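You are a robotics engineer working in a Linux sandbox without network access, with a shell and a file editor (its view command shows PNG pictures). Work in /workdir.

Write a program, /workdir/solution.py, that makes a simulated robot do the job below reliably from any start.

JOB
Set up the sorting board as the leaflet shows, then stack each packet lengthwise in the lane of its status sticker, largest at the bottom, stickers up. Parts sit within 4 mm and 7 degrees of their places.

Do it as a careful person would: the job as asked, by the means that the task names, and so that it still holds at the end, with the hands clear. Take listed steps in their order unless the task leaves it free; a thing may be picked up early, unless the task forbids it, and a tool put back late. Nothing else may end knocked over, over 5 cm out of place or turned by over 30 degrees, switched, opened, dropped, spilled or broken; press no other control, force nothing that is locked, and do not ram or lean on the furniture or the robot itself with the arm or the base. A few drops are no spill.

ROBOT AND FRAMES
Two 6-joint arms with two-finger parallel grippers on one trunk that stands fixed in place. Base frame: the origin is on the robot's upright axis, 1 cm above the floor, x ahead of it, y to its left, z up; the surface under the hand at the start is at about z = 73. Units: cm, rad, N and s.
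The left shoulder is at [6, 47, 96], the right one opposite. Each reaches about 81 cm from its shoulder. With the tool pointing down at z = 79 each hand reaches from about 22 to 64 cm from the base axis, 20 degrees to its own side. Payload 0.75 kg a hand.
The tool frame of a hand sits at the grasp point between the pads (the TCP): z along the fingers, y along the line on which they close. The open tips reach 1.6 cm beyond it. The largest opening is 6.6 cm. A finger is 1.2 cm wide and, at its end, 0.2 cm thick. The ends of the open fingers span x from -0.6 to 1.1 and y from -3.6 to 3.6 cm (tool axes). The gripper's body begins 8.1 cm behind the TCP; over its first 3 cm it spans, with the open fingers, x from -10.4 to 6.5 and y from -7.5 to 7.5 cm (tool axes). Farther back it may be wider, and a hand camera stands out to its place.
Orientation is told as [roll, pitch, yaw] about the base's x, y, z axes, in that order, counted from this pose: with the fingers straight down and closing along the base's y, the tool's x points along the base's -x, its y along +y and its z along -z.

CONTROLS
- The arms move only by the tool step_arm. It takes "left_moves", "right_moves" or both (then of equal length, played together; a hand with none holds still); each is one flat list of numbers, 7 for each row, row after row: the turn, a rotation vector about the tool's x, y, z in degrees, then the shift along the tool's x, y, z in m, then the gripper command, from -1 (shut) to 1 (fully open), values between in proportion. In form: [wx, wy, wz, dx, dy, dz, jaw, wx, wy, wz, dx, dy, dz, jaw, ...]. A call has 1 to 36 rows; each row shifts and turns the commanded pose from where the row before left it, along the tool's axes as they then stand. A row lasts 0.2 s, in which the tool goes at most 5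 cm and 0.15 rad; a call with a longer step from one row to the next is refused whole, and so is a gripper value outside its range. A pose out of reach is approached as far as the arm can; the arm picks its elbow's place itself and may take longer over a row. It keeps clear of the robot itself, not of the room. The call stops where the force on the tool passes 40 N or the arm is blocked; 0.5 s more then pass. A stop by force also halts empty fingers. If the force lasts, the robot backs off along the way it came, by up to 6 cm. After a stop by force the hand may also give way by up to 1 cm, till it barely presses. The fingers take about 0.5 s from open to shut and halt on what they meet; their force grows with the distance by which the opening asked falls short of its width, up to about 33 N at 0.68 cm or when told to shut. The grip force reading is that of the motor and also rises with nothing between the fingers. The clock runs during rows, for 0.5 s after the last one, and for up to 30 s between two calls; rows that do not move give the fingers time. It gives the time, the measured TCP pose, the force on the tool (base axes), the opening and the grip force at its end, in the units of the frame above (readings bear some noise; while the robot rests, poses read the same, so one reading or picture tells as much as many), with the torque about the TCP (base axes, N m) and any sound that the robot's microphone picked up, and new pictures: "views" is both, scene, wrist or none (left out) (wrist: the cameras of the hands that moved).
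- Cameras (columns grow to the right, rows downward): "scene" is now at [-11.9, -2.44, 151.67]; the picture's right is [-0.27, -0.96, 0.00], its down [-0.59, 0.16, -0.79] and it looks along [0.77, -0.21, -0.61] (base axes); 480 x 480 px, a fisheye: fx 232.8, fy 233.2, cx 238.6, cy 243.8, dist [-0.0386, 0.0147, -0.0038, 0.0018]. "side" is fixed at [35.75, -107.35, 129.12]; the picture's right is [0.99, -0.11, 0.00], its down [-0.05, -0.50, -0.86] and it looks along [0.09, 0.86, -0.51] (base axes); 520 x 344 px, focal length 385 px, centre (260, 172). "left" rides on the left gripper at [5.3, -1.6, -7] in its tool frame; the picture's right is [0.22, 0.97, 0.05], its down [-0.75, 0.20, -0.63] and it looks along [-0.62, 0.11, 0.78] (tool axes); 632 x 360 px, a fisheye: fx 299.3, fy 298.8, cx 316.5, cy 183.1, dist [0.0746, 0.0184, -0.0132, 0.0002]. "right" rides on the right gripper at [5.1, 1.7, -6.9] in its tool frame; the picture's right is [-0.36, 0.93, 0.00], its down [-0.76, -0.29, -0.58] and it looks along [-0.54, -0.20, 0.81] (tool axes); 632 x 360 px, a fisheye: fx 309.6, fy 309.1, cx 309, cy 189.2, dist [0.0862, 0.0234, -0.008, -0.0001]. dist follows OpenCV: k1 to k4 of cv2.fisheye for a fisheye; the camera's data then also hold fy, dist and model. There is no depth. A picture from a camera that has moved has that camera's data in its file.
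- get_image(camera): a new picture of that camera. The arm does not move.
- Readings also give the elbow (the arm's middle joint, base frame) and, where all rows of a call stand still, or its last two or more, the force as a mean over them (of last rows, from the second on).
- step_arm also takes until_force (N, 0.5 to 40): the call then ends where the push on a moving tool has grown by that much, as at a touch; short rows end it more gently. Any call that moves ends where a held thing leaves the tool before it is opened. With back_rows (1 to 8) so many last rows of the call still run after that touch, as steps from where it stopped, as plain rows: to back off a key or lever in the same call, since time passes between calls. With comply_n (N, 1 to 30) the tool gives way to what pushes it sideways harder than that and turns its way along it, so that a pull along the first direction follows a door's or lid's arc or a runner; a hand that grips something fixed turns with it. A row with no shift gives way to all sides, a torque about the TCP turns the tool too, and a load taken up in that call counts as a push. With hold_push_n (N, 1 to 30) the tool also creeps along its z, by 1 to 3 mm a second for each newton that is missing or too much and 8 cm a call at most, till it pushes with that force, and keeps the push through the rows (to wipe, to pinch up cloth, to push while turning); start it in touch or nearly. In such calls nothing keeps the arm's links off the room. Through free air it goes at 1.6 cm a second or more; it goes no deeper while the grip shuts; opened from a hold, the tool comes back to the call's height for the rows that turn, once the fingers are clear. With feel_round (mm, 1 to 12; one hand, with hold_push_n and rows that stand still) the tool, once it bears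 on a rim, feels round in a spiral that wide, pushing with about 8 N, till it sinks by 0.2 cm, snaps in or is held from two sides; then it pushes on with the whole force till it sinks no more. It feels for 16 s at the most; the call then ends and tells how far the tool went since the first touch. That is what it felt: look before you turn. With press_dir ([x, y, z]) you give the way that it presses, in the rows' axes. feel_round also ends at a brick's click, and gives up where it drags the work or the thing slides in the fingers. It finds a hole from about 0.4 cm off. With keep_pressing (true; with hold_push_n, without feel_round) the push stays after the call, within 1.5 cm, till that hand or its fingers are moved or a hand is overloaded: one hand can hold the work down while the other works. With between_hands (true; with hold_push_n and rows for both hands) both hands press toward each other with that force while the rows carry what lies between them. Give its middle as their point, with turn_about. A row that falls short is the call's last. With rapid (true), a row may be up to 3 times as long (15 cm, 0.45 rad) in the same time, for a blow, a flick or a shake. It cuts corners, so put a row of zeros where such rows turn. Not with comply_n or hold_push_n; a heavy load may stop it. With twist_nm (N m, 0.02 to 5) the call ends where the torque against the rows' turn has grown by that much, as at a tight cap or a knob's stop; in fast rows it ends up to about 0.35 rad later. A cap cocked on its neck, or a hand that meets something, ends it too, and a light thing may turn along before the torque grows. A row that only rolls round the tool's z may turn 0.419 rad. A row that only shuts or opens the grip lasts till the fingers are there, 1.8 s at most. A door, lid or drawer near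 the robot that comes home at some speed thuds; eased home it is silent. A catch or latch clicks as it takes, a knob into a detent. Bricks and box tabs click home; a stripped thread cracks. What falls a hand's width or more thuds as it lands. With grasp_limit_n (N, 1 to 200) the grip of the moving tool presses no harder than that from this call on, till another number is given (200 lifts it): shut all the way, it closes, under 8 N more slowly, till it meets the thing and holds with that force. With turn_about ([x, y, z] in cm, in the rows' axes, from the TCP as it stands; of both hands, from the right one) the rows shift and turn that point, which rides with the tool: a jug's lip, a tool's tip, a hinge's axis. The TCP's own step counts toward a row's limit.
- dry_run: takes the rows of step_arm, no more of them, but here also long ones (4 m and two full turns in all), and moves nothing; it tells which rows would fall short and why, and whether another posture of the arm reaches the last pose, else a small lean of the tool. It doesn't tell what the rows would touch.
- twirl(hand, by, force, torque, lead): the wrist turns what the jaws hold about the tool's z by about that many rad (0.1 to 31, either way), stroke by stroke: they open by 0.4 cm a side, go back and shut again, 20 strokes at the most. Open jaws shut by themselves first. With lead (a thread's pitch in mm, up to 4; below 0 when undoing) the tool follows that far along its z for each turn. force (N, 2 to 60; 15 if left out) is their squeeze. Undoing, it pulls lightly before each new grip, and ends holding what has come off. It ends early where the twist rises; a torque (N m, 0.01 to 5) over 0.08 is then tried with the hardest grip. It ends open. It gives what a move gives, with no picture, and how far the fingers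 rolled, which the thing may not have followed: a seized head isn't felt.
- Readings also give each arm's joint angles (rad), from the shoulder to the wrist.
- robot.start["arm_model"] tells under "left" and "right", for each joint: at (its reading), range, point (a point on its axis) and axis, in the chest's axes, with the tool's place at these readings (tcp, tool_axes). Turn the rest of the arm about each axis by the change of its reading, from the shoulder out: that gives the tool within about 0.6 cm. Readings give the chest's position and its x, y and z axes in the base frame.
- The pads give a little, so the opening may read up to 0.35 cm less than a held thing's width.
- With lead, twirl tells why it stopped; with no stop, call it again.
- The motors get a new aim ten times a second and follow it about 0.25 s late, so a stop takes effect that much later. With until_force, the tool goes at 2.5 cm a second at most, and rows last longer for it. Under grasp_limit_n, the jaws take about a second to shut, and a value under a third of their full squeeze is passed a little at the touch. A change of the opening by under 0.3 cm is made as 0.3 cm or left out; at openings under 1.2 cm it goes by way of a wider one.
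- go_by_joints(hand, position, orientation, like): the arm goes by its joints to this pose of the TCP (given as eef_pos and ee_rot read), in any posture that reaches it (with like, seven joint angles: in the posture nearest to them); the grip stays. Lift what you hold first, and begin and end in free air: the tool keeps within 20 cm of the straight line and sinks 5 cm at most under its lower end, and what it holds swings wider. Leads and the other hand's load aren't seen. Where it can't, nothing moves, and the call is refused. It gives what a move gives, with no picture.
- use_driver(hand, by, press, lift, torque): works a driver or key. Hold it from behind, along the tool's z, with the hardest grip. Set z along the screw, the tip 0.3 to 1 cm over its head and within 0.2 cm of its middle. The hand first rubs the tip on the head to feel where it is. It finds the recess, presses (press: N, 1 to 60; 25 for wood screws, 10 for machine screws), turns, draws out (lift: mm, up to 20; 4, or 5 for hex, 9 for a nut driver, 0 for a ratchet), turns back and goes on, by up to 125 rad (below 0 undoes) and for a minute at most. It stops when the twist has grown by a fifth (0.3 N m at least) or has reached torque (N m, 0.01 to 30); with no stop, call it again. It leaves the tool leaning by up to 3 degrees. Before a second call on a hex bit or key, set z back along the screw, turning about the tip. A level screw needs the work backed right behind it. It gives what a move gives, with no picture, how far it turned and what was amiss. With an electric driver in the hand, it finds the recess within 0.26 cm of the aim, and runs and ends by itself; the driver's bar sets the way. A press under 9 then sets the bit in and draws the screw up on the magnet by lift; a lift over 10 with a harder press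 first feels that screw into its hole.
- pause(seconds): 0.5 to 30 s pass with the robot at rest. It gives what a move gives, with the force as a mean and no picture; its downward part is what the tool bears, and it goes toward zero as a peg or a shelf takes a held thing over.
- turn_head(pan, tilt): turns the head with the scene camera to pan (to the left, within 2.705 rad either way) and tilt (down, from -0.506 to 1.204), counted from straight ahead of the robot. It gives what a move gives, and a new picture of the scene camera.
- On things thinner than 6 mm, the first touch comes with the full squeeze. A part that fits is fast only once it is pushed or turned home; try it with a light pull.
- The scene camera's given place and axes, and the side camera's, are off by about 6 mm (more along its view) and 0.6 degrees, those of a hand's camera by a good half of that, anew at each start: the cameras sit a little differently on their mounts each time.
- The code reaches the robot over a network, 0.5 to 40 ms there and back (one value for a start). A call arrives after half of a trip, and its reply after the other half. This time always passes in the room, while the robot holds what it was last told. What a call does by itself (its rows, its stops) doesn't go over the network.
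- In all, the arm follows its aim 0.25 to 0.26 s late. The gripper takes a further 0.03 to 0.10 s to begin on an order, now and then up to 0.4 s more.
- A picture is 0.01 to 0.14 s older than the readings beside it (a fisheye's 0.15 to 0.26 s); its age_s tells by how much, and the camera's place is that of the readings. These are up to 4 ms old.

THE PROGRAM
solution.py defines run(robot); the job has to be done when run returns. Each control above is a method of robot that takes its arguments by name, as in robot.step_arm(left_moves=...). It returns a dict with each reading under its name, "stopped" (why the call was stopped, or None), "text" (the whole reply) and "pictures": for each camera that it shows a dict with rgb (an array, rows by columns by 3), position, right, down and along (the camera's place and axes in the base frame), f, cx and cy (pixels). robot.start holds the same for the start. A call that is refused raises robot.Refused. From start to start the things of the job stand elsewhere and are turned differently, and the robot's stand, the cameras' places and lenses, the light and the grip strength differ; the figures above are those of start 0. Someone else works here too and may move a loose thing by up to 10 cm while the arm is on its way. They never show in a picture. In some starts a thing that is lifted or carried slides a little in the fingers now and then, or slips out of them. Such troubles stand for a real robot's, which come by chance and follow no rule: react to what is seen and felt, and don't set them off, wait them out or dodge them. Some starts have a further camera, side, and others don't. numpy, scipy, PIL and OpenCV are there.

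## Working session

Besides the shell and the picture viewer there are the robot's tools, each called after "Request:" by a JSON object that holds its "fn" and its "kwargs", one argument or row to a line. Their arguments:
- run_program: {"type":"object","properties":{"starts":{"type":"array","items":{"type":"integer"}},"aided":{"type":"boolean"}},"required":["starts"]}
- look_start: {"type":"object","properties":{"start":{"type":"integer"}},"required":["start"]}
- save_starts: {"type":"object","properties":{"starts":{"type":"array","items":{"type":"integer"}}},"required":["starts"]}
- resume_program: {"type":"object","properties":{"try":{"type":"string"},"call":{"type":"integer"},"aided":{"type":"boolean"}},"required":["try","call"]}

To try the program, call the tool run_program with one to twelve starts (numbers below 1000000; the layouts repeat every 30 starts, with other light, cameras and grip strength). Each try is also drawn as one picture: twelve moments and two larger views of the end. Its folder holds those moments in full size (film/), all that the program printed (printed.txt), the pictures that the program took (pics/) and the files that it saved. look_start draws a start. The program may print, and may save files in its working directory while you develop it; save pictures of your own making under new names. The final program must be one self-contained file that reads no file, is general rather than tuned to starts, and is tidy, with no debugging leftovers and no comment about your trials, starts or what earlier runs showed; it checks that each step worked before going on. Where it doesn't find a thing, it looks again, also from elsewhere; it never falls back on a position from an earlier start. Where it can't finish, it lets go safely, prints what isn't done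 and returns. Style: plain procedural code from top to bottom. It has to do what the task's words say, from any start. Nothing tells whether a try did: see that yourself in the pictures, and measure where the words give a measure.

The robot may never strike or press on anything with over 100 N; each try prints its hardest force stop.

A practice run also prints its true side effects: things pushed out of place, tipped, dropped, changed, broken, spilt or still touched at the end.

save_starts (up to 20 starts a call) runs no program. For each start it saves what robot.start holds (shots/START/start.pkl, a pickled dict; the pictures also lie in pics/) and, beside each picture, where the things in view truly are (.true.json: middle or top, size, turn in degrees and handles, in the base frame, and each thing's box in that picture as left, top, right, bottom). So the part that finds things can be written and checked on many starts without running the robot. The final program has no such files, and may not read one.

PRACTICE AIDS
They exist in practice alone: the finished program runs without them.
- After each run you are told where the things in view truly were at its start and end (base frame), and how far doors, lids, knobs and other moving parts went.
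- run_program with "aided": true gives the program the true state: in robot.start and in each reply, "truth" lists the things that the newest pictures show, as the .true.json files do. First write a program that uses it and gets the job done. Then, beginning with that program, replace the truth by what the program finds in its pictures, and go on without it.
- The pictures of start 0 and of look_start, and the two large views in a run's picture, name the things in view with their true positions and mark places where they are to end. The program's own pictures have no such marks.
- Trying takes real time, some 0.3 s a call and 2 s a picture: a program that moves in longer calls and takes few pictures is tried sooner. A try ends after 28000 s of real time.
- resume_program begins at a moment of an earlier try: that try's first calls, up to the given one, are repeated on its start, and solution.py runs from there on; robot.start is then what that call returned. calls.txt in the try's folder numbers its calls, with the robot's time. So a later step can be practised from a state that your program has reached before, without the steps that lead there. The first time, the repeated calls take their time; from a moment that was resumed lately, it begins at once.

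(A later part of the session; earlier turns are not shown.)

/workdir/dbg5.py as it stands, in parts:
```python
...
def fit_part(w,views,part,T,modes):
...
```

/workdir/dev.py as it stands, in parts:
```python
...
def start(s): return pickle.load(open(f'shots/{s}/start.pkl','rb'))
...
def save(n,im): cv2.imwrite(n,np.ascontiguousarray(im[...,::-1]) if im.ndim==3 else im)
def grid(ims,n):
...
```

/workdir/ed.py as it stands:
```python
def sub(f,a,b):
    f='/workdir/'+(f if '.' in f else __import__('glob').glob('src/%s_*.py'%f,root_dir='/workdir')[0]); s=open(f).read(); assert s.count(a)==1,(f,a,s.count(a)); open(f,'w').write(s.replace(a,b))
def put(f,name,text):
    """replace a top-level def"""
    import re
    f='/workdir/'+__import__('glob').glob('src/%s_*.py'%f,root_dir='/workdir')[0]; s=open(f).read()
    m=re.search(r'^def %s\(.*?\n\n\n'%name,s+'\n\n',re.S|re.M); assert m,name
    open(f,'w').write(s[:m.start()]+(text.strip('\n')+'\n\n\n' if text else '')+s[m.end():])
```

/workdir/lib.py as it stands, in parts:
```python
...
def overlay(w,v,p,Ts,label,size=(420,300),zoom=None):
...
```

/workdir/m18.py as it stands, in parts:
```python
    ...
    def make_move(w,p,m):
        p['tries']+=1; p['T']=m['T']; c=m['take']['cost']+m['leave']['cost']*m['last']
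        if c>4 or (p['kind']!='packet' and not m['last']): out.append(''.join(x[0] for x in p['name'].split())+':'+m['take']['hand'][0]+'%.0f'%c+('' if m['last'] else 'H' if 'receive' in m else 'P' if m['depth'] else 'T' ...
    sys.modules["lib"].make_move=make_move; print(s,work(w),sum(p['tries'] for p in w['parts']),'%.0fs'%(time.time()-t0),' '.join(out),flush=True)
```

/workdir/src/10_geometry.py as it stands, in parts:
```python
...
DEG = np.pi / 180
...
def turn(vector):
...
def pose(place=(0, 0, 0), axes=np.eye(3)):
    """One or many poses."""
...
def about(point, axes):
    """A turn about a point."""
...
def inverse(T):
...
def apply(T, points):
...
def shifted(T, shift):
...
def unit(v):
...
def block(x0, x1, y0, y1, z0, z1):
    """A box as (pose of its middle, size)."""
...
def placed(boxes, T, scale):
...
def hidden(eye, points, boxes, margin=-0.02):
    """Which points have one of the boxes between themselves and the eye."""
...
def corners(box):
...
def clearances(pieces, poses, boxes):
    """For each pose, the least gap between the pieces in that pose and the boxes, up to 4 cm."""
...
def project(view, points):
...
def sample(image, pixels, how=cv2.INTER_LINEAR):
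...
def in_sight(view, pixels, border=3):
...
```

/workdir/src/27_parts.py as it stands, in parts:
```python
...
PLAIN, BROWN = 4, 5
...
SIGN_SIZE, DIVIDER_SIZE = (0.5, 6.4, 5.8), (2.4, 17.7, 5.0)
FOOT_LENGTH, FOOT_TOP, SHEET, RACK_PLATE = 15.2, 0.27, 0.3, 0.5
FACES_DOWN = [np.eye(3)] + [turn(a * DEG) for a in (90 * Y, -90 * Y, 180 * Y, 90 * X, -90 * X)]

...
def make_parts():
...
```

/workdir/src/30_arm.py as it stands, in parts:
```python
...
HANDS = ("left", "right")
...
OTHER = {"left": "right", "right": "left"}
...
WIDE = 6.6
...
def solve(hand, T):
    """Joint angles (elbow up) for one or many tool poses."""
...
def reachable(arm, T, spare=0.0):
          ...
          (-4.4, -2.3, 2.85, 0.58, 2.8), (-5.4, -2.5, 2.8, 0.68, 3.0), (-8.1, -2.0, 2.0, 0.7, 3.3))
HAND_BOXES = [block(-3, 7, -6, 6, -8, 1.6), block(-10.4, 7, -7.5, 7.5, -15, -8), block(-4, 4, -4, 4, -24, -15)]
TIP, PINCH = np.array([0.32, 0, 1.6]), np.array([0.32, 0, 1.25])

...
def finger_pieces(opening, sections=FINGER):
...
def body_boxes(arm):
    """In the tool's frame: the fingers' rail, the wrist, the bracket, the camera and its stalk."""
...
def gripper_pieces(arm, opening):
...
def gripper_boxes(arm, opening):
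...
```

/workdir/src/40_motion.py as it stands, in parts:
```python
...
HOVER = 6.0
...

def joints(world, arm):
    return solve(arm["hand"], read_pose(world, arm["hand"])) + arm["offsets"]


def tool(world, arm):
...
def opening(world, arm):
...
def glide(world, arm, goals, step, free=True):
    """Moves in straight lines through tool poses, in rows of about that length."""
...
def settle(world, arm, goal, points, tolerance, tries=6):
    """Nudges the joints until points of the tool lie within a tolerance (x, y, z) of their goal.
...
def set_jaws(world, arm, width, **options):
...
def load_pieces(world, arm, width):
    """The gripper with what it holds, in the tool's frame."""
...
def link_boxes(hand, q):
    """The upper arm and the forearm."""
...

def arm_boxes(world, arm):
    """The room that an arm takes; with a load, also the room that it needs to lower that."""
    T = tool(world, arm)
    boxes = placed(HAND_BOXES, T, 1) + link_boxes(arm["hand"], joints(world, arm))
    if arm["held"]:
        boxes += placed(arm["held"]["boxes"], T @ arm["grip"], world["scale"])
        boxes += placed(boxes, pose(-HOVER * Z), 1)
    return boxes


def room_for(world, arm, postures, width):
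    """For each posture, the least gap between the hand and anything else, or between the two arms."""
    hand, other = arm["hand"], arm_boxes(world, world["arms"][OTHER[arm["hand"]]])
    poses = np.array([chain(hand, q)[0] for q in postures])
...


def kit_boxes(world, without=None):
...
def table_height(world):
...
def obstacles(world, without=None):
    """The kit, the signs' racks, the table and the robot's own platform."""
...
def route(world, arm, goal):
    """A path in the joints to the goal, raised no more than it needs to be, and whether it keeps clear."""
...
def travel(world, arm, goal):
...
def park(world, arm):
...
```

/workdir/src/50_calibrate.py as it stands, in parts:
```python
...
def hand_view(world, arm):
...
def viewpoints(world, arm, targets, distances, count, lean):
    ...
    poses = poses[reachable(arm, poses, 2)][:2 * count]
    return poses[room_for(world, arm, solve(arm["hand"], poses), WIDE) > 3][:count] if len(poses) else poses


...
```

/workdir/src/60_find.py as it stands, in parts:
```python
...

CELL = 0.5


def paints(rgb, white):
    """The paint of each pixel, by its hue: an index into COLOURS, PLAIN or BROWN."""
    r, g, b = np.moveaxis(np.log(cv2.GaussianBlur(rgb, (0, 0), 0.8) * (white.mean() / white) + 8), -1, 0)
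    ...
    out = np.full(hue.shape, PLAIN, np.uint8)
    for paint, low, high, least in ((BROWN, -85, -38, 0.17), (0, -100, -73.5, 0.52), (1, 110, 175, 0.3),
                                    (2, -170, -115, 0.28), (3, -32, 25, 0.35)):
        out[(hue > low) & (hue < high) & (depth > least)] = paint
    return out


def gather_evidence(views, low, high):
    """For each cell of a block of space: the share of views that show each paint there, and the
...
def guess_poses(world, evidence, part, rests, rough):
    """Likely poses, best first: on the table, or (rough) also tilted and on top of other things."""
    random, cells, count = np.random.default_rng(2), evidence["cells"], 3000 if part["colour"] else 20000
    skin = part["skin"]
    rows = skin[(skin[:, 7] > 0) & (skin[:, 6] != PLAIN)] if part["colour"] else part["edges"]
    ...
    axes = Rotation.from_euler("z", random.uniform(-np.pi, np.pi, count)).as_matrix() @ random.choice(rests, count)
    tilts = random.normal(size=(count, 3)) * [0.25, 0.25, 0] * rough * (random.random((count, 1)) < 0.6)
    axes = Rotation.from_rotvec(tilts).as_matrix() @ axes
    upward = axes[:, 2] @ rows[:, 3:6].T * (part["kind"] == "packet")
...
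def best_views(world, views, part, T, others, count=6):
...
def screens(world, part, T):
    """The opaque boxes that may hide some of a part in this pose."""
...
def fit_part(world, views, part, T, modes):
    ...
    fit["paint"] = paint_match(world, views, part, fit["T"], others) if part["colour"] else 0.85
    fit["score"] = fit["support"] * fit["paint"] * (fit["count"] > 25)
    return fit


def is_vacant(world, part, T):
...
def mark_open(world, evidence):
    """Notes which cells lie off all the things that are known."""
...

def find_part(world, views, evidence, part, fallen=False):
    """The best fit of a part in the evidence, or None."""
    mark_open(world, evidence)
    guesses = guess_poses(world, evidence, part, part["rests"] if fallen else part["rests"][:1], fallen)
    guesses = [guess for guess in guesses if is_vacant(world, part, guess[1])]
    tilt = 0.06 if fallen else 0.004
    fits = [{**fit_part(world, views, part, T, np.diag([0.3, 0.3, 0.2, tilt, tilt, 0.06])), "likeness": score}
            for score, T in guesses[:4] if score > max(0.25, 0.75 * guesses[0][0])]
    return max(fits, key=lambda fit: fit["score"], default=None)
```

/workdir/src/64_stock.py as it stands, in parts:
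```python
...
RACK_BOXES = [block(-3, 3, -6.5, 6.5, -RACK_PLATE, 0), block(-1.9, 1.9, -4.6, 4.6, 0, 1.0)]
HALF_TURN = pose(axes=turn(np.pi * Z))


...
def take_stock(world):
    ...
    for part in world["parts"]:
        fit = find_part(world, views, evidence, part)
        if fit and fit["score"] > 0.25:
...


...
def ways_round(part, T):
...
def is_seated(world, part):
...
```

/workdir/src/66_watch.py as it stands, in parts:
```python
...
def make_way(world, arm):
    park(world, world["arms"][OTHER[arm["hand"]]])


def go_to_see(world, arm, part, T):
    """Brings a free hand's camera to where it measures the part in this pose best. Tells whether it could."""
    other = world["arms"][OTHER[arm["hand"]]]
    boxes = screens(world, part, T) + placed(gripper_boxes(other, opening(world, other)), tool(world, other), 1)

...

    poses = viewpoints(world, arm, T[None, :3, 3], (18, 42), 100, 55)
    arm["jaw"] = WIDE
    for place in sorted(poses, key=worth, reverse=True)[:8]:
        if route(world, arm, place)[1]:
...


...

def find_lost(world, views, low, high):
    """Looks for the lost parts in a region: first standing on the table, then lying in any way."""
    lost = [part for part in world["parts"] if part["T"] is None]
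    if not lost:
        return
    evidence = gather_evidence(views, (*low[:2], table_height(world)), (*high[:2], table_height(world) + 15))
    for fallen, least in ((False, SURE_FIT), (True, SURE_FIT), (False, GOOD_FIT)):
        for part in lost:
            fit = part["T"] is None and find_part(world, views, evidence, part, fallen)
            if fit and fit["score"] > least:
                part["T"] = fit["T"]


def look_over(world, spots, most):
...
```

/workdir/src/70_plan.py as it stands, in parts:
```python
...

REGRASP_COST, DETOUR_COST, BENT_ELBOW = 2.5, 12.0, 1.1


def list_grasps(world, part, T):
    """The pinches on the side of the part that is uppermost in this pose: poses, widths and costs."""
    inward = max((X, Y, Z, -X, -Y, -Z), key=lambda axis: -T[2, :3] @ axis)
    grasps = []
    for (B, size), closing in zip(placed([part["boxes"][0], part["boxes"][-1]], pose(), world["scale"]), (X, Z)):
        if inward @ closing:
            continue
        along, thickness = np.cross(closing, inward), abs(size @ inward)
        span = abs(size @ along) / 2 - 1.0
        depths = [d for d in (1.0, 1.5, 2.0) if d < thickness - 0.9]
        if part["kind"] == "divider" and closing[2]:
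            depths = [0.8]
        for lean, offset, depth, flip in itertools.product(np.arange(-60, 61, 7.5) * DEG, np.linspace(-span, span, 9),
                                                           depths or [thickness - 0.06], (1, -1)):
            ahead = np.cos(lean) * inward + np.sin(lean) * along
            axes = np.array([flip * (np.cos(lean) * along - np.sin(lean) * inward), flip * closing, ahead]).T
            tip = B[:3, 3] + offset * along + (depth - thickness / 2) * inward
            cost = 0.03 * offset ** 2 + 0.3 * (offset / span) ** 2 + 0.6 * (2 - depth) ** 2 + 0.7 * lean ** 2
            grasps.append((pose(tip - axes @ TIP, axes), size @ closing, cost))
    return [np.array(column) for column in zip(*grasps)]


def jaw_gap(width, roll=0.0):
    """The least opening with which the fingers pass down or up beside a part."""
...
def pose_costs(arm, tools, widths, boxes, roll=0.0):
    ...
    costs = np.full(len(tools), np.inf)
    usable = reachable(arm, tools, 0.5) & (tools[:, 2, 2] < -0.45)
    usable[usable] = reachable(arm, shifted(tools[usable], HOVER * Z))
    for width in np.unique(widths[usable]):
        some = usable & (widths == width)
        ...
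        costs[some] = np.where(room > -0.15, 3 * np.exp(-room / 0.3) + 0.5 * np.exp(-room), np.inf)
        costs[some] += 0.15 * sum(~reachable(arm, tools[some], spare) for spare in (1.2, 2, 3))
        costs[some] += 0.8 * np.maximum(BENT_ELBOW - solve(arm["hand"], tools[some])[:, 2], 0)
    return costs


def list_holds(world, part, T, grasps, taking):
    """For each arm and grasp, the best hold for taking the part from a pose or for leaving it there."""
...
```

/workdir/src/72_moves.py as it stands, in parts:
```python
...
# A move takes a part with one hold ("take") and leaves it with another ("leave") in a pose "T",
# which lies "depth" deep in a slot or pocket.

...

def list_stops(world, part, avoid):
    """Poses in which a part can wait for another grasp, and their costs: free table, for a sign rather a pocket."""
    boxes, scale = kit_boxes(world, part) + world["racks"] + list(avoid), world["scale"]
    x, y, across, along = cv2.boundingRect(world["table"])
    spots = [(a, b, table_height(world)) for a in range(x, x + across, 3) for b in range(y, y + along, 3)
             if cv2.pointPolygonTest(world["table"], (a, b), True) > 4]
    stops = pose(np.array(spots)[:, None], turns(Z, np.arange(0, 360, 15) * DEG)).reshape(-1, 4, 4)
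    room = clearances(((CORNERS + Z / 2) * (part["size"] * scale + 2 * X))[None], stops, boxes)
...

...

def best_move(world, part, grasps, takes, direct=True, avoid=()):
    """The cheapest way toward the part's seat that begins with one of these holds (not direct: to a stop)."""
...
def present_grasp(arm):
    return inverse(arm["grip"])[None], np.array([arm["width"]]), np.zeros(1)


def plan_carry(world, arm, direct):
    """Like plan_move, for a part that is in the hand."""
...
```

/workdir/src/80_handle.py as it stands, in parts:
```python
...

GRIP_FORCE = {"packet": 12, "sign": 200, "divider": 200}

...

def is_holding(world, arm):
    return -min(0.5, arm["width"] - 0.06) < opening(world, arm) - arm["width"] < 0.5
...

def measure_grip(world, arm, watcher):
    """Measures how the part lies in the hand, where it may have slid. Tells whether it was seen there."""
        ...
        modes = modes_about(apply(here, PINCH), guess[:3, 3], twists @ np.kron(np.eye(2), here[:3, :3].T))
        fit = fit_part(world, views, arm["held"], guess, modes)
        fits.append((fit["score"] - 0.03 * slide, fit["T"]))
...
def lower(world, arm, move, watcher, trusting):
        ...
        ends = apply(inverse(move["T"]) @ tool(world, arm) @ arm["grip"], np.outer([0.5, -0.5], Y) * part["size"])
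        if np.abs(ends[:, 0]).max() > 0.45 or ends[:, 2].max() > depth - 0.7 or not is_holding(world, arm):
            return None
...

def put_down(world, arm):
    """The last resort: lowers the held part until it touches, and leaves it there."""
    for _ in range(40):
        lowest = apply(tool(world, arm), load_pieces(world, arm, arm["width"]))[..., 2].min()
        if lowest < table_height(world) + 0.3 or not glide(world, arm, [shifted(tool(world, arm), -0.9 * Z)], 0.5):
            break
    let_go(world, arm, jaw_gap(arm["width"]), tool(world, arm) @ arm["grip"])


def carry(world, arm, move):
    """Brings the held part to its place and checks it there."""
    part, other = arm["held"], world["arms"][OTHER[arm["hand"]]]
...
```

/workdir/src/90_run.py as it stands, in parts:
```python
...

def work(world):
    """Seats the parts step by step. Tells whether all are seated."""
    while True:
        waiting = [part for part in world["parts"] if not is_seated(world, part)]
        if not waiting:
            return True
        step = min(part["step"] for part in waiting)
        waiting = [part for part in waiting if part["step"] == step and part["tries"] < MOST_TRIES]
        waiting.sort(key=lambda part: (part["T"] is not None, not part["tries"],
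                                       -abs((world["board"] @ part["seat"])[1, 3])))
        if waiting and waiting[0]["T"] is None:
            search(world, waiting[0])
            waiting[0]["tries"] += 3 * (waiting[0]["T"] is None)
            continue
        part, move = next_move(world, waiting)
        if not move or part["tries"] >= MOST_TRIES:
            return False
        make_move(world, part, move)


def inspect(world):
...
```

View /workdir/v/a.png

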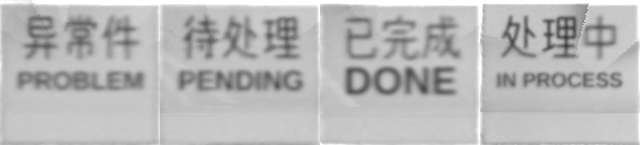

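```bash
cd /workdir && cat > e1.py <<'E'
from ed import *
# paints
sub('60','''    for paint, low, high, least in ((BROWN, -85, -38, 0.17), (0, -100, -73.5, 0.52), (1, 110, 175, 0.3),
                                    (2, -170, -115, 0.28), (3, -32, 25, 0.35)):
''','''    for paint, low, high, least in HUES:
''')
sub('60','CELL = 0.5\n','''CELL = 0.5
# A paint, a range of its hue in degrees, and the least depth of colour in that range.
HUES = ((BROWN, -85, -36, 0.17), (0, -108, -81, 0.26), (0, -108, -73.5, 0.52), (0, -108, -66, 0.9),
        (1, 100, 181, 0.28), (2, -178, -112, 0.26), (3, -30, 35, 0.33), (3, -40, 0, 0.44), (3, -49, 0, 0.58))
''')
sub('60','''    random, cells, count = np.random.default_rng(2), evidence["cells"], 3000 if part["colour"] else 20000
''','''    random, cells, count = world["random"], evidence["cells"], 4000 if part["colour"] and not rough else 20000
''')
sub('60','''    tilts = random.normal(size=(count, 3)) * [0.25, 0.25, 0] * rough * (random.random((count, 1)) < 0.6)
''','''    tilts = random.normal(size=(count, 3)) * [1, 1, 0] * rough * random.choice([0, 0.2, 0.5], (count, 1))
''')
sub('60','''    fit["score"] = fit["support"] * fit["paint"] * (fit["count"] > 25)
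    return fit
''','''    fit["score"] = fit["support"] * max(fit["paint"], fit["support"] - 0.1) * (fit["count"] > 25)
    return fit


def print_match(world, views, part, T):
    """Positive where a sign in this pose shows print on its upper part and a blank strip at its foot."""
    y, z = (grid.ravel() for grid in np.meshgrid(np.arange(-2.4, 2.5, 0.2), np.arange(0.5, 5.4, 0.2)))
    total, others = 0.0, screens(world, part, T)
    for view in views:
        eye = view["T"][:3, 3]
        facing = unit(eye - T[:3, 3]) @ T[:3, 0]
        points = apply(T, np.c_[0 * y + np.sign(facing) * SIGN_SIZE[0] / 2, y, z] * world["scale"])
        seen = in_sight(view, project(view, points)) & ~hidden(eye, points, others)
        if seen.mean() > 0.5:
            light = sample(view["rgb"], project(view, points[seen])).max(1) + 1
            ink = np.clip(1 - light / np.percentile(light, 70), 0, 0.3)
            total += facing ** 2 * np.mean((ink - ink.mean()) * np.where(z[seen] > 2.1, 1, -1))
    return total


def fit_any_way(world, views, part, T, modes):
    """Like fit_part, for a part that may be turned so that its outline looks much the same."""
    middle = part["size"][2] * world["scale"] / 2 * Z
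    ways = [T] if part["kind"] == "divider" else [T, T @ HALF_TURN]
    if part["kind"] == "sign":
        ways = [max((T @ about(middle, turn(k * np.pi / 2 * X)) for k in range(4)),
                    key=lambda way: print_match(world, views, part, way))]
    return max((fit_part(world, views, part, way, modes) for way in ways), key=lambda fit: fit["score"])
''')
put('60','find_part','''
def find_part(world, views, evidence, part, fallen=False):
    """The best fit of a part in the evidence, or None."""
    mark_open(world, evidence)
    guesses = guess_poses(world, evidence, part, part["rests"] if fallen else part["rests"][:1], fallen)
    guesses = [guess for guess in guesses if is_vacant(world, part, guess[1])]
    tilt = 0.08 if fallen else 0.004
    modes = np.diag([0.3, 0.3, 0.2 + tilt, tilt, tilt, 0.07])
    fits = [fit_part(world, views, part, T, modes)
            for score, T in guesses[:4 + 2 * fallen] if score > max(0.2, 0.75 * guesses[0][0])]
    if fallen:
        fits = [fit_any_way(world, views, part, fit["T"], modes) for fit in fits]
    return max((fit for fit in fits if fit["paint"] > 0.3), key=lambda fit: fit["score"], default=None)
''')
sub('64','HALF_TURN = pose(axes=turn(np.pi * Z))\n','')
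sub('27','FACES_DOWN = [','HALF_TURN = pose(axes=turn(np.pi * Z))\nFACES_DOWN = [')
put('66','find_lost','''
def find_lost(world, views, low, high):
    """Looks for the lost parts in a region, standing on the table or lying in any way."""
    lost = [part for part in world["parts"] if part["T"] is None]
    if not lost:
        return
    evidence = gather_evidence(views, (*low[:2], table_height(world)), (*high[:2], table_height(world) + 15))
    for part in lost:
        fits = [(fit["score"] - least, fit["T"]) for fit, least in
                ((find_part(world, views, evidence, part), GOOD_FIT),
                 (find_part(world, views, evidence, part, True), SURE_FIT)) if fit and fit["score"] > least]
        part["T"] = max(fits, key=lambda fit: fit[0], default=(0, None))[1]
''')
# arms
sub('30',"HAND_BOXES = [block(-3, 7, -6, 6, -8, 1.6), block(-10.4, 7, -7.5, 7.5, -15, -8), block(-4, 4, -4, 4, -24, -15)]\n","")
put('40','arm_boxes','''
def arm_boxes(world, arm):
    """The room that an arm takes, with its load."""
    load = placed(arm["held"]["boxes"], arm["grip"], world["scale"]) if arm["held"] else []
    return (placed(gripper_boxes(arm, opening(world, arm)) + load, tool(world, arm), 1)
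            + link_boxes(arm["hand"], joints(world, arm)))
''')
sub('40','''def joints(world''','''def partner(world, arm):
    return world["arms"][OTHER[arm["hand"]]]


def joints(world''')
sub('40','world["arms"][OTHER[arm["hand"]]])','partner(world, arm))')
sub('66','park(world, world["arms"][OTHER[arm["hand"]]])','park(world, partner(world, arm))')
sub('66','other = world["arms"][OTHER[arm["hand"]]]','other = partner(world, arm)')
sub('66','''    arm["jaw"] = WIDE
    for place''','''    lowered = placed(arm_boxes(world, other), pose(-HOVER * Z), 1)
    poses, arm["jaw"] = poses[clearances(gripper_pieces(arm, WIDE), poses, lowered) > 3.5], WIDE
    for place''')
sub('50','WIDE) > 3][:count]','WIDE) > 3.5][:count]')
# grasps
put('70','list_grasps','''
def list_grasps(world, part, T):
    """The pinches on the sides of the part that face upward in this pose: poses, widths, bites and costs."""
    first, last = placed([part["boxes"][0], part["boxes"][-1]], pose(), world["scale"])
    grasps = []
    for inward, (closing, (B, size)) in itertools.product((X, Y, Z, -X, -Y, -Z), ((X, first), (Y, first), (Z, last))):
        along, width, thickness = np.cross(closing, inward), size @ closing, abs(size @ inward)
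        if T[2, :3] @ inward > -0.4 or inward @ closing or width > WIDE - 0.35 or (closing[1] and inward[2]):
            continue
        span, bites = abs(size @ along) / 2 - 1.0, [bite for bite in (1.0, 1.5, 2.0) if bite < thickness - 0.9]
        if part["kind"] == "divider" and closing[2]:
            bites = [0.85]
        for lean, offset, bite, flip in itertools.product(np.arange(-60, 61, 7.5) * DEG, np.linspace(-span, span, 9),
                                                          bites or [thickness - 0.06], (1, -1)):
            ahead = np.cos(lean) * inward + np.sin(lean) * along
            axes = np.array([flip * (np.cos(lean) * along - np.sin(lean) * inward), flip * closing, ahead]).T
            corner = 0.5 * abs(np.sin(lean)) * (bite < 1)
            tip = B[:3, 3] + offset * along + (bite - corner - thickness / 2) * inward
            cost = (0.03 * offset ** 2 + 0.3 * (offset / span) ** 2 + 0.6 * (2 - bite) ** 2 + 0.7 * lean ** 2
                    + 3 * corner + 0.2 / (WIDE - width) ** 2)
            grasps.append((pose(tip - axes @ TIP, axes), width, bite, cost))
    return [np.array(column) for column in zip(*grasps)]
''')
sub('70','''    usable = reachable(arm, tools, 0.5) & (tools[:, 2, 2] < -0.45)
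    usable[usable] = reachable(arm, shifted(tools[usable], HOVER * Z))
''','''    spare = -0.5 if arm["held"] else 0.7
    usable = reachable(arm, tools, spare) & (tools[:, 2, 2] < -0.4 - 0.1 * spare)
    usable[usable] = reachable(arm, shifted(tools[usable], HOVER * Z), -0.5)
''')
sub('70','''        costs[some] += 0.15 * sum(~reachable(arm, tools[some], spare) for spare in (1.2, 2, 3))
        costs[some] += 0.8 * np.maximum(BENT_ELBOW - solve(arm["hand"], tools[some])[:, 2], 0)
''','''        costs[some] += 0.15 * sum(~reachable(arm, tools[some], margin) for margin in (1.2, 2, 3))
        costs[some] += 0.15 / (solve(arm["hand"], tools[some])[:, 2] - STRAIGHT_ELBOW) ** 2
''')
sub('70','REGRASP_COST, DETOUR_COST, BENT_ELBOW = 2.5, 12.0, 1.1','REGRASP_COST, PASSING_COST, DETOUR_COST = 2.5, 6.0, 12.0\nSTRAIGHT_ELBOW = 0.2')
put('70','list_holds','''
def rolled(world, part, T, grasps, roll, taking):
    """Tool poses that lean off these grasps: round the pinch for taking, round the part's lower edge for leaving."""
    if not taking:
        return T @ about(np.sign(roll) * part["size"][0] * world["scale"] / 2 * X, turn(roll * Y)) @ grasps
    pinches = T @ grasps @ pose(PINCH)
    tilts = Rotation.from_rotvec(roll * unit(np.cross(Z, pinches[:, :3, 1]))).as_matrix()
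    return pose(pinches[:, :3, 3], tilts @ pinches[:, :3, :3]) @ pose(-PINCH)


def list_holds(world, part, T, grasps, taking):
    """For each arm and grasp, the best hold for taking the part from a pose or for leaving it there."""
    poses, widths, bites, own_costs = grasps
    boxes, holds = obstacles(world, part), {}
    usual = {"packet": 9, "sign": 16, "divider": 12}[part["kind"]] * DEG * (1 if taking else 0.6)
    rolls = np.array(sorted(range(-8, 9), key=abs)) * usual / 3
    for arm in world["arms"].values():
        body = np.array([corners(box) for box in body_boxes(arm)])
        room = clearances(body, poses, placed(part["boxes"], pose(), world["scale"]))
        best = np.where((room > 0.8) | (arm["held"] is part), np.inf, -1)
        for roll in rolls if taking or part["kind"] == "packet" else rolls[:1]:
            risk = abs(roll / usual) ** 1.7 + 0.5 * bool(roll)
            index = np.flatnonzero((best > risk) & (abs(roll) * widths / 2 < bites - 0.35))
            if not len(index):
                break
            tools = rolled(world, part, T, poses[index], roll, taking)
            for i, tool_pose, cost in zip(index, tools, pose_costs(arm, tools, widths[index], boxes, roll) + risk):
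                if cost < best[i]:
                    best[i] = cost
                    holds[arm["hand"], i] = {"hand": arm["hand"], "grasp": poses[i], "width": widths[i], "roll": roll,
                                             "bite": bites[i], "tool": tool_pose, "cost": cost + own_costs[i] / 2}
    return holds
''')
sub('72','''# which lies "depth" deep in a slot or pocket.''','''# which lies "depth" deep in a slot or pocket. Where these are holds of different hands, the one
# passes the part to the other in the air.''')
put('72','best_move','''
def meeting(world, holds):
    """A pose in the air in which two hands reach their grasps of a part most easily, or None."""
    random, count, boxes = world["random"], 6000, obstacles(world)
    places = random.uniform((28, -12, 18), (50, 12, 36), (count, 3)) + table_height(world) * Z
    poses, costs = pose(places, Rotation.random(count, random).as_matrix()), np.zeros(count)
    for hold, back in itertools.product(holds, (0, 1.5 * HOVER)):
        arm, tools = world["arms"][hold["hand"]], poses @ hold["grasp"] @ pose(-back * Z)
        costs += np.abs(solve(arm["hand"], tools) - [0, 0, 1.4, 0, 1.1, 0]) ** 2 @ [0, 0, 2, 1, 2, 0.2]
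        fine = reachable(arm, tools, 2.5)
        fine[fine] = clearances(gripper_pieces(arm, WIDE), tools[fine], boxes) > 3.5
        poses, costs = poses[fine], costs[fine]
    return poses[costs.argmin()] if len(poses) else None


def room_beside(world, take, hand, grasps, width):
    """The gap between the hand of one hold and another hand that comes in open for each of these grasps."""
    boxes = placed(gripper_boxes(world["arms"][take["hand"]], jaw_gap(take["width"])), take["grasp"], 1)
    pieces = gripper_pieces(world["arms"][hand], jaw_gap(width + 0.6))
    return np.min([clearances(pieces, grasps @ pose(-back * Z), boxes) for back in (0, 3)], 0)


def spread_of(holds, count):
    """Some of the holds, more of the cheap ones."""
    holds = sorted(holds, key=lambda hold: hold["cost"])
    return [holds[i] for i in np.unique((len(holds) * np.linspace(0, 0.95, count) ** 2).astype(int))] if holds else []


def passing_move(world, takes, leaves):
    """The best move that passes the part to one of the last holds of the other hand."""
    options = []
    for take in spread_of(takes, 40):
        others = spread_of([hold for hold in leaves if hold["hand"] != take["hand"]], 150)
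        room = room_beside(world, take, others[0]["hand"], np.array([h["grasp"] for h in others]), others[0]["width"])
        options += [{"take": take, "leave": hold, "depth": 0.0, "last": False,
                     "cost": take["cost"] + hold["cost"] + 3 / gap ** 2 + PASSING_COST}
                    for hold, gap in zip(others, room) if gap > 0.7]
    for option in spread_of(options, 25):
        option["T"] = meeting(world, (option["take"], option["leave"]))
        if option["T"] is not None:
            return option
    return None


def best_move(world, part, grasps, takes, direct=True, avoid=()):
    """The cheapest way toward the part's seat that begins with one of these holds (not direct: to a stop)."""
    if not takes:
        return None
    goals, moves = ways_round(part, world["board"] @ part["seat"]), []
    for goal in goals if direct else []:
        moves += [{"take": takes[key], "leave": leave, "T": goal, "depth": DEPTHS[part["kind"]] * world["scale"],
                   "last": True, "cost": takes[key]["cost"] + leave["cost"]}
                  for key, leave in list_holds(world, part, goal, grasps, False).items() if key in takes]
    least = cheapest(takes.values())["cost"]
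    if not moves or cheapest(moves)["cost"] > least + REGRASP_COST:
        upright = list_grasps(world, part, goals[0])
        leaves = [hold for goal in goals for hold in list_holds(world, part, goal, upright, False).values()]
        moves += filter(None, [relay_move(world, part, takes.values(), leaves, avoid)])
        if not moves or (part["kind"] == "sign" and direct and cheapest(moves)["cost"] > least + PASSING_COST):
            leaves += [{"hand": hand, "grasp": grasp, "width": width, "cost": cost + PASSING_COST}
                       for grasp, width, _, cost in zip(*upright) for hand in HANDS]
            moves += filter(None, [passing_move(world, takes.values(), leaves)])
    return {**cheapest(moves), "direct": direct, "avoid": avoid} if moves else None
''')
sub('72','np.array([arm["width"]]), np.zeros(1)','np.array([arm["width"]]), np.full(1, np.inf), np.zeros(1)')
put('72','plan_carry','''
def present_hold(arm):
    return {"hand": arm["hand"], "grasp": inverse(arm["grip"]), "width": arm["width"], "cost": 0.0}


def plan_carry(world, arm, direct, avoid):
    """Like plan_move, for a part that is in the hand."""
    return best_move(world, arm["held"], present_grasp(arm), {(arm["hand"], 0): present_hold(arm)}, direct, avoid)
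''')
# handling
sub('80','GRIP_FORCE = {"packet": 12, "sign": 200, "divider": 200}','GENTLE, FIRM = 12, 200')
put('80','is_holding','''
def is_holding(world, arm, roll=0.0):
    return -min(0.5, arm["width"] - 0.06) < opening(world, arm) - arm["width"] < 0.5 + 2.5 * abs(roll)
''')
put('80','rise','''
def rise(world, arm, height, way=Z, drift=np.zeros(3)):
    """Straight up or along another way, slowly at first, and with a sideways drift at the start."""
    here = tool(world, arm)
    return glide(world, arm, [shifted(here, h * way + min(2.5 * h, 1) * drift) for h in (0.2, 0.5, 1, 1.5, 2, height)], 1.2)
''')
put('80','take','''
def close_in(world, arm, goal, width, tolerance):
    """Brings the open fingers to a pose, the more exactly the less room they have beside the part."""
    tips = TIP + np.outer([1, -1], Y) * max(width / 2, 2)
    tolerance = np.array([1, 1, 1.6]) * np.clip((arm["jaw"] - width) / 4, 0.1, tolerance)
    return glide(world, arm, [goal], 0.7) and settle(world, arm, goal, tips, tolerance)


def pinch(world, arm, part, T, hold):
    """Shuts the fingers on a part in this pose. Tells whether they hold it; if not, they open again."""
    gap, roll, seen = arm["jaw"], hold.get("roll", 0.0), inverse(tool(world, arm)) @ T
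    set_jaws(world, arm, 0, grasp_limit_n=GENTLE if part["kind"] == "packet" or roll else FIRM)
    arm["width"] = hold["width"]
    if is_holding(world, arm, roll):
        arm.update(held=part, grip=squared_grip(seen, hold["grasp"]))
    else:
        set_jaws(world, arm, gap)
    return arm["held"] is part


def take(world, part, hold):
    """Picks a part up, measuring it again on the way. Tells whether it is in the hand."""
    arm, relative = world["arms"][hold["hand"]], inverse(part["T"]) @ hold["tool"]
    gap, across = roomiest_gap(world, arm, part, hold), (part["T"] @ hold["grasp"])[:3, 1]
    up = unit(Z - across[2] * across)
    top = max((corners(box) @ up).max() for box in placed(part["boxes"], part["T"], world["scale"]))
    above = top - (apply(hold["tool"], finger_pieces(gap)[:2]) @ up).min() + 0.6
    make_way(world, arm)
    arm["jaw"] = WIDE
    if not travel(world, arm, shifted(hold["tool"], above * up + max(HOVER - above, 2) * Z)):
        return False
    for height, tolerance in ((above, 0.17), (0, 0.22)):
        seen = confirm(world, [hand_view(world, arm)], part)
        goal, arm["jaw"] = shifted(part["T"] @ relative, height * up), gap
        if not (seen and close_in(world, arm, goal, hold["width"], tolerance)):
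            rise(world, arm, HOVER - height, up)
            return False
    if hold["bite"] < 0.6:
        glide(world, arm, [shifted(goal, -0.25 * up)], 0.2, False)
    if not pinch(world, arm, part, part["T"], hold):
        rise(world, arm, HOVER, up)
        return False
    swing = (tool(world, arm) @ arm["grip"] - part["T"])[:3, 3] * [1, 1, 0]
    part.update(T=None, accepted=False)
    rise(world, arm, HOVER, drift=-0.8 * swing * (part["kind"] == "sign"))
    if hold["roll"] and part["kind"] != "packet":
        set_jaws(world, arm, 0, grasp_limit_n=FIRM)
    return True
''')
sub('80','def measure_grip(world, arm, watcher):','def measure_grip(world, arm, watcher, fitter=fit_part):')
sub('80','fit = fit_part(world, views, arm["held"]','fit = fitter(world, views, arm["held"]')
sub('80','np.abs(ends[:, 0]).max() > 0.45','abs(ends[:, 0].mean()) > 0.6')
put('80','put_down','''
def put_down(world, arm):
    """The last resort: leaves the held part, turned as it is, on the roomiest spot of the table in reach."""
    here, pieces = tool(world, arm), load_pieces(world, arm, WIDE)
    offset = here[:3, 3] * [1, 1, 0] + (apply(here, pieces)[..., 2].min() - 0.4) * Z
    goals = pose(free_table(world) - offset) @ here
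    worth = clearances(pieces, goals, kit_boxes(world) + world["racks"]) + 9 * reachable(arm, goals)
    if travel(world, arm, shifted(goals[worth.argmax()], HOVER * Z)):
        glide(world, arm, [goals[worth.argmax()]], 0.5)
    let_go(world, arm, jaw_gap(arm["width"]), tool(world, arm) @ arm["grip"])
''')
put('80','carry','''
def deliver(world, arm, move, trusting):
    """Leaves the held part in the move's place and checks it there. Tells whether the hand let go."""
    part, watcher = arm["held"], partner(world, arm)
    if not travel(world, arm, shifted(move["leave"]["tool"], HOVER * Z)):
        return False
    if arm["width"] > 1 or not go_to_see(world, watcher, part, shifted(move["T"], 3 * Z)):
        watcher = None
    hold = lower(world, arm, move, watcher, trusting)
    if not hold:
        rise(world, arm, 4)
        return False
    let_go(world, arm, roomiest_gap(world, arm, part, hold), move["T"])
    if not confirm(world, both_views(world, arm, watcher), part):
        look_around(world, move["T"][:3, 3])
    return True


def back_off(world, arm):
    rise(world, arm, 1.5 * HOVER, -tool(world, arm)[:3, 2])


def hand_over(world, arm, move):
    """Passes the held part to the other hand in the air. Gives the arm that holds it in the end."""
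    part, other, hold = arm["held"], partner(world, arm), {**move["leave"], "roll": 0.0}

    def goal(back):
        return tool(world, arm) @ arm["grip"] @ hold["grasp"] @ pose(-back * Z)

    def is_ready():
        return (measure_grip(world, arm, other)
                and room_beside(world, present_hold(arm), other["hand"], hold["grasp"][None], hold["width"])[0] > 0.3)

    if not (travel(world, arm, move["T"] @ inverse(arm["grip"])) and go_to_see(world, other, part, move["T"])
            and is_ready() and route(world, other, goal(1.5 * HOVER))[1] and travel(world, other, goal(1.5 * HOVER))):
        return arm
    other["jaw"] = jaw_gap(hold["width"] + 0.6)
    if not (all(is_ready() and close_in(world, other, goal(back), hold["width"], 0.17) for back in (4, 0))
            and pinch(world, other, part, tool(world, arm) @ arm["grip"], hold)):
        back_off(world, other)
        return arm
    set_jaws(world, arm, jaw_gap(arm["width"] + 0.6))
    arm["held"] = None
    back_off(world, arm)
    measure_grip(world, other, arm, fit_any_way)
    return other


def carry(world, arm, move):
    """Brings the held part to its place, planning anew after each setback."""
    part = arm["held"]
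    for attempt in range(9):
        if not is_holding(world, arm):
            world["reading"] = world["robot"].pause(seconds=1.5)
            if opening(world, arm) < 0.06:
                arm["held"], part["lost_at"] = None, tool(world, arm)[:3, 3]
                rise(world, arm, HOVER)
                return
        make_way(world, arm)
        if attempt:
            move = plan_carry(world, arm, move["direct"] and attempt < 6, move["avoid"])
        if not move or not is_holding(world, arm) or attempt == 8:
            break
        if move["leave"]["hand"] != arm["hand"]:
            arm = hand_over(world, arm, move)
        elif deliver(world, arm, move, attempt > 2):
            return
    put_down(world, arm)
    look_around(world, part["T"][:3, 3])
''')
sub('72','''    x, y, across, along = cv2.boundingRect(world["table"])
    spots = [(a, b, table_height(world)) for a in range(x, x + across, 3) for b in range(y, y + along, 3)
             if cv2.pointPolygonTest(world["table"], (a, b), True) > 4]
    stops = pose(np.array(spots)[:, None],''','''    stops = pose(free_table(world)[:, None],''')
sub('72','def list_stops','''def free_table(world):
    """Spots on the table that lie well within its edges."""
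    x, y, across, along = cv2.boundingRect(world["table"])
    return np.array([(a, b, table_height(world)) for a in range(x, x + across, 3) for b in range(y, y + along, 3)
                     if cv2.pointPolygonTest(world["table"], (a, b), True) > 4])


def list_stops''')
put('90','work','''
def work(world):
    """Seats the parts step by step, and looks for any that is lost. Tells whether all are seated."""
    while True:
        waiting = [part for part in world["parts"] if not is_seated(world, part)]
        if not waiting:
            return True
        lost = [part for part in waiting if part["T"] is None and part["tries"] < MOST_TRIES]
        if lost:
            search(world, lost[0])
            lost[0]["tries"] += 3 * (lost[0]["T"] is None)
            continue
        step = min(part["step"] for part in waiting)
        waiting = [part for part in waiting if part["step"] == step and part["tries"] < MOST_TRIES]
        waiting.sort(key=lambda part: (not part["tries"], -abs((world["board"] @ part["seat"])[1, 3])))
        part, move = next_move(world, waiting)
        if not move or part["tries"] >= MOST_TRIES:
            return False
        make_move(world, part, move)
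''')
E
python3 e1.py; sed -i "s/'H' if 'receive' in m/'H' if m['take']['hand']!=m['leave']['hand']/" m18.py
cat > m54.py <<'E'
from lib import *
import sys
ims=[]
for f in sys.argv[1:]:
    L=pickle.load(open('runs/'+f+'.pkl','rb')); w=L['w']; V=[{**v,**{k:cv2.imdecode(v[k],-1) for k in('rgb','free')}} for v in L['views']]
    for v in V: v['paint']=paints(v['rgb'],w['arms'][v['hand']]['white'])
    for p,q in zip(w['parts'],make_parts()): p.update({k:v for k,v in q.items() if k not in p or k in('edges','skin','boxes','opaque','rests')})
    lost=[p for p in w['parts'] if p['T'] is None]; t0=time.time(); find_lost(w,V,L['low'],L['high']); t1=time.time()
    for p in lost:
        if p['T'] is None:
            print(f,p['name'],'LOST'); ims+=[overlay(w,v,p,[pose(p['lost_at']*[1,1,0]+Z*table_height(w))],'lost',size=(400,280),zoom=1.2) for v in V[:3]]; continue
        r=fit_part(w,V,p,p['T'],LYING_STILL); m=plan_move(w,p)
        print(f,p['name'],p['T'][:3,3].round(1),'up',p['T'][2,:3].round(2),'sup %.2f paint %.2f'%(r['support'],r['paint']),m and (m['take']['hand'],m['leave']['hand'],m['last'],'w %.1f roll %.0f c %.1f'%(m['take']['width'],m['take']['roll']/DEG,m['cost'])),'%.0f+%.0fs'%(t1-t0,time.time()-t1))
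        ims+=[overlay(w,v,p,[p['T']],f[-12:],size=(400,280)) for v in best_views(w,V,p,p['T'],[],3)]
save('v/a.png',grid(ims,3))
E
python3 m54.py 017_start38/lost_383 017_start38/lost_466 017_start36/lost_663; (OMP_NUM_THREADS=1 python3 m18.py 0 15 > a.txt 2>&1 &  OMP_NUM_THREADS=1 python3 m18.py 15 30 > b.txt 2>&1; wait); tail -q -n 15 a.txt b.txt | grep -E "False|:.[3-9]|H|Error"
```

```text
017_start38/lost_383 red sign [ 70.3 -50.9  77.1] up [-0.86  0.01 -0.5 ] sup 0.50 paint 0.95 ('right', 'left', False, 'w 0.5 roll 5 c 14.1') 4+1s
017_start38/lost_466 yellow sign [ 55.  -26.1  73. ] up [ 0. -0.  1.] sup 0.46 paint 0.69 ('right', 'right', True, 'w 0.5 roll 0 c 3.0') 1+1s
017_start36/lost_663 small blue packet [31.8 -1.2 73.5] up [ 0. -0.  1.] sup 0.60 paint 0.72 ('right', 'right', True, 'w 4.2 roll 0 c 0.8') 3+1s
3 True 24 14s rs:l3P ys:l4 lbp:l4
5 True 19 12s ys:r0P mgp:l5
8 True 24 18s gs:l1P bs:l5 ys:r6 mrp:l4T
10 True 21 15s rs:l2P lbp:r4
13 True 24 17s rs:l3P gs:l5P
17 True 20 12s rs:l0P lyp:r5
18 True 20 14s gs:l4
21 True 24 16s bs:l4 lbp:r4
```

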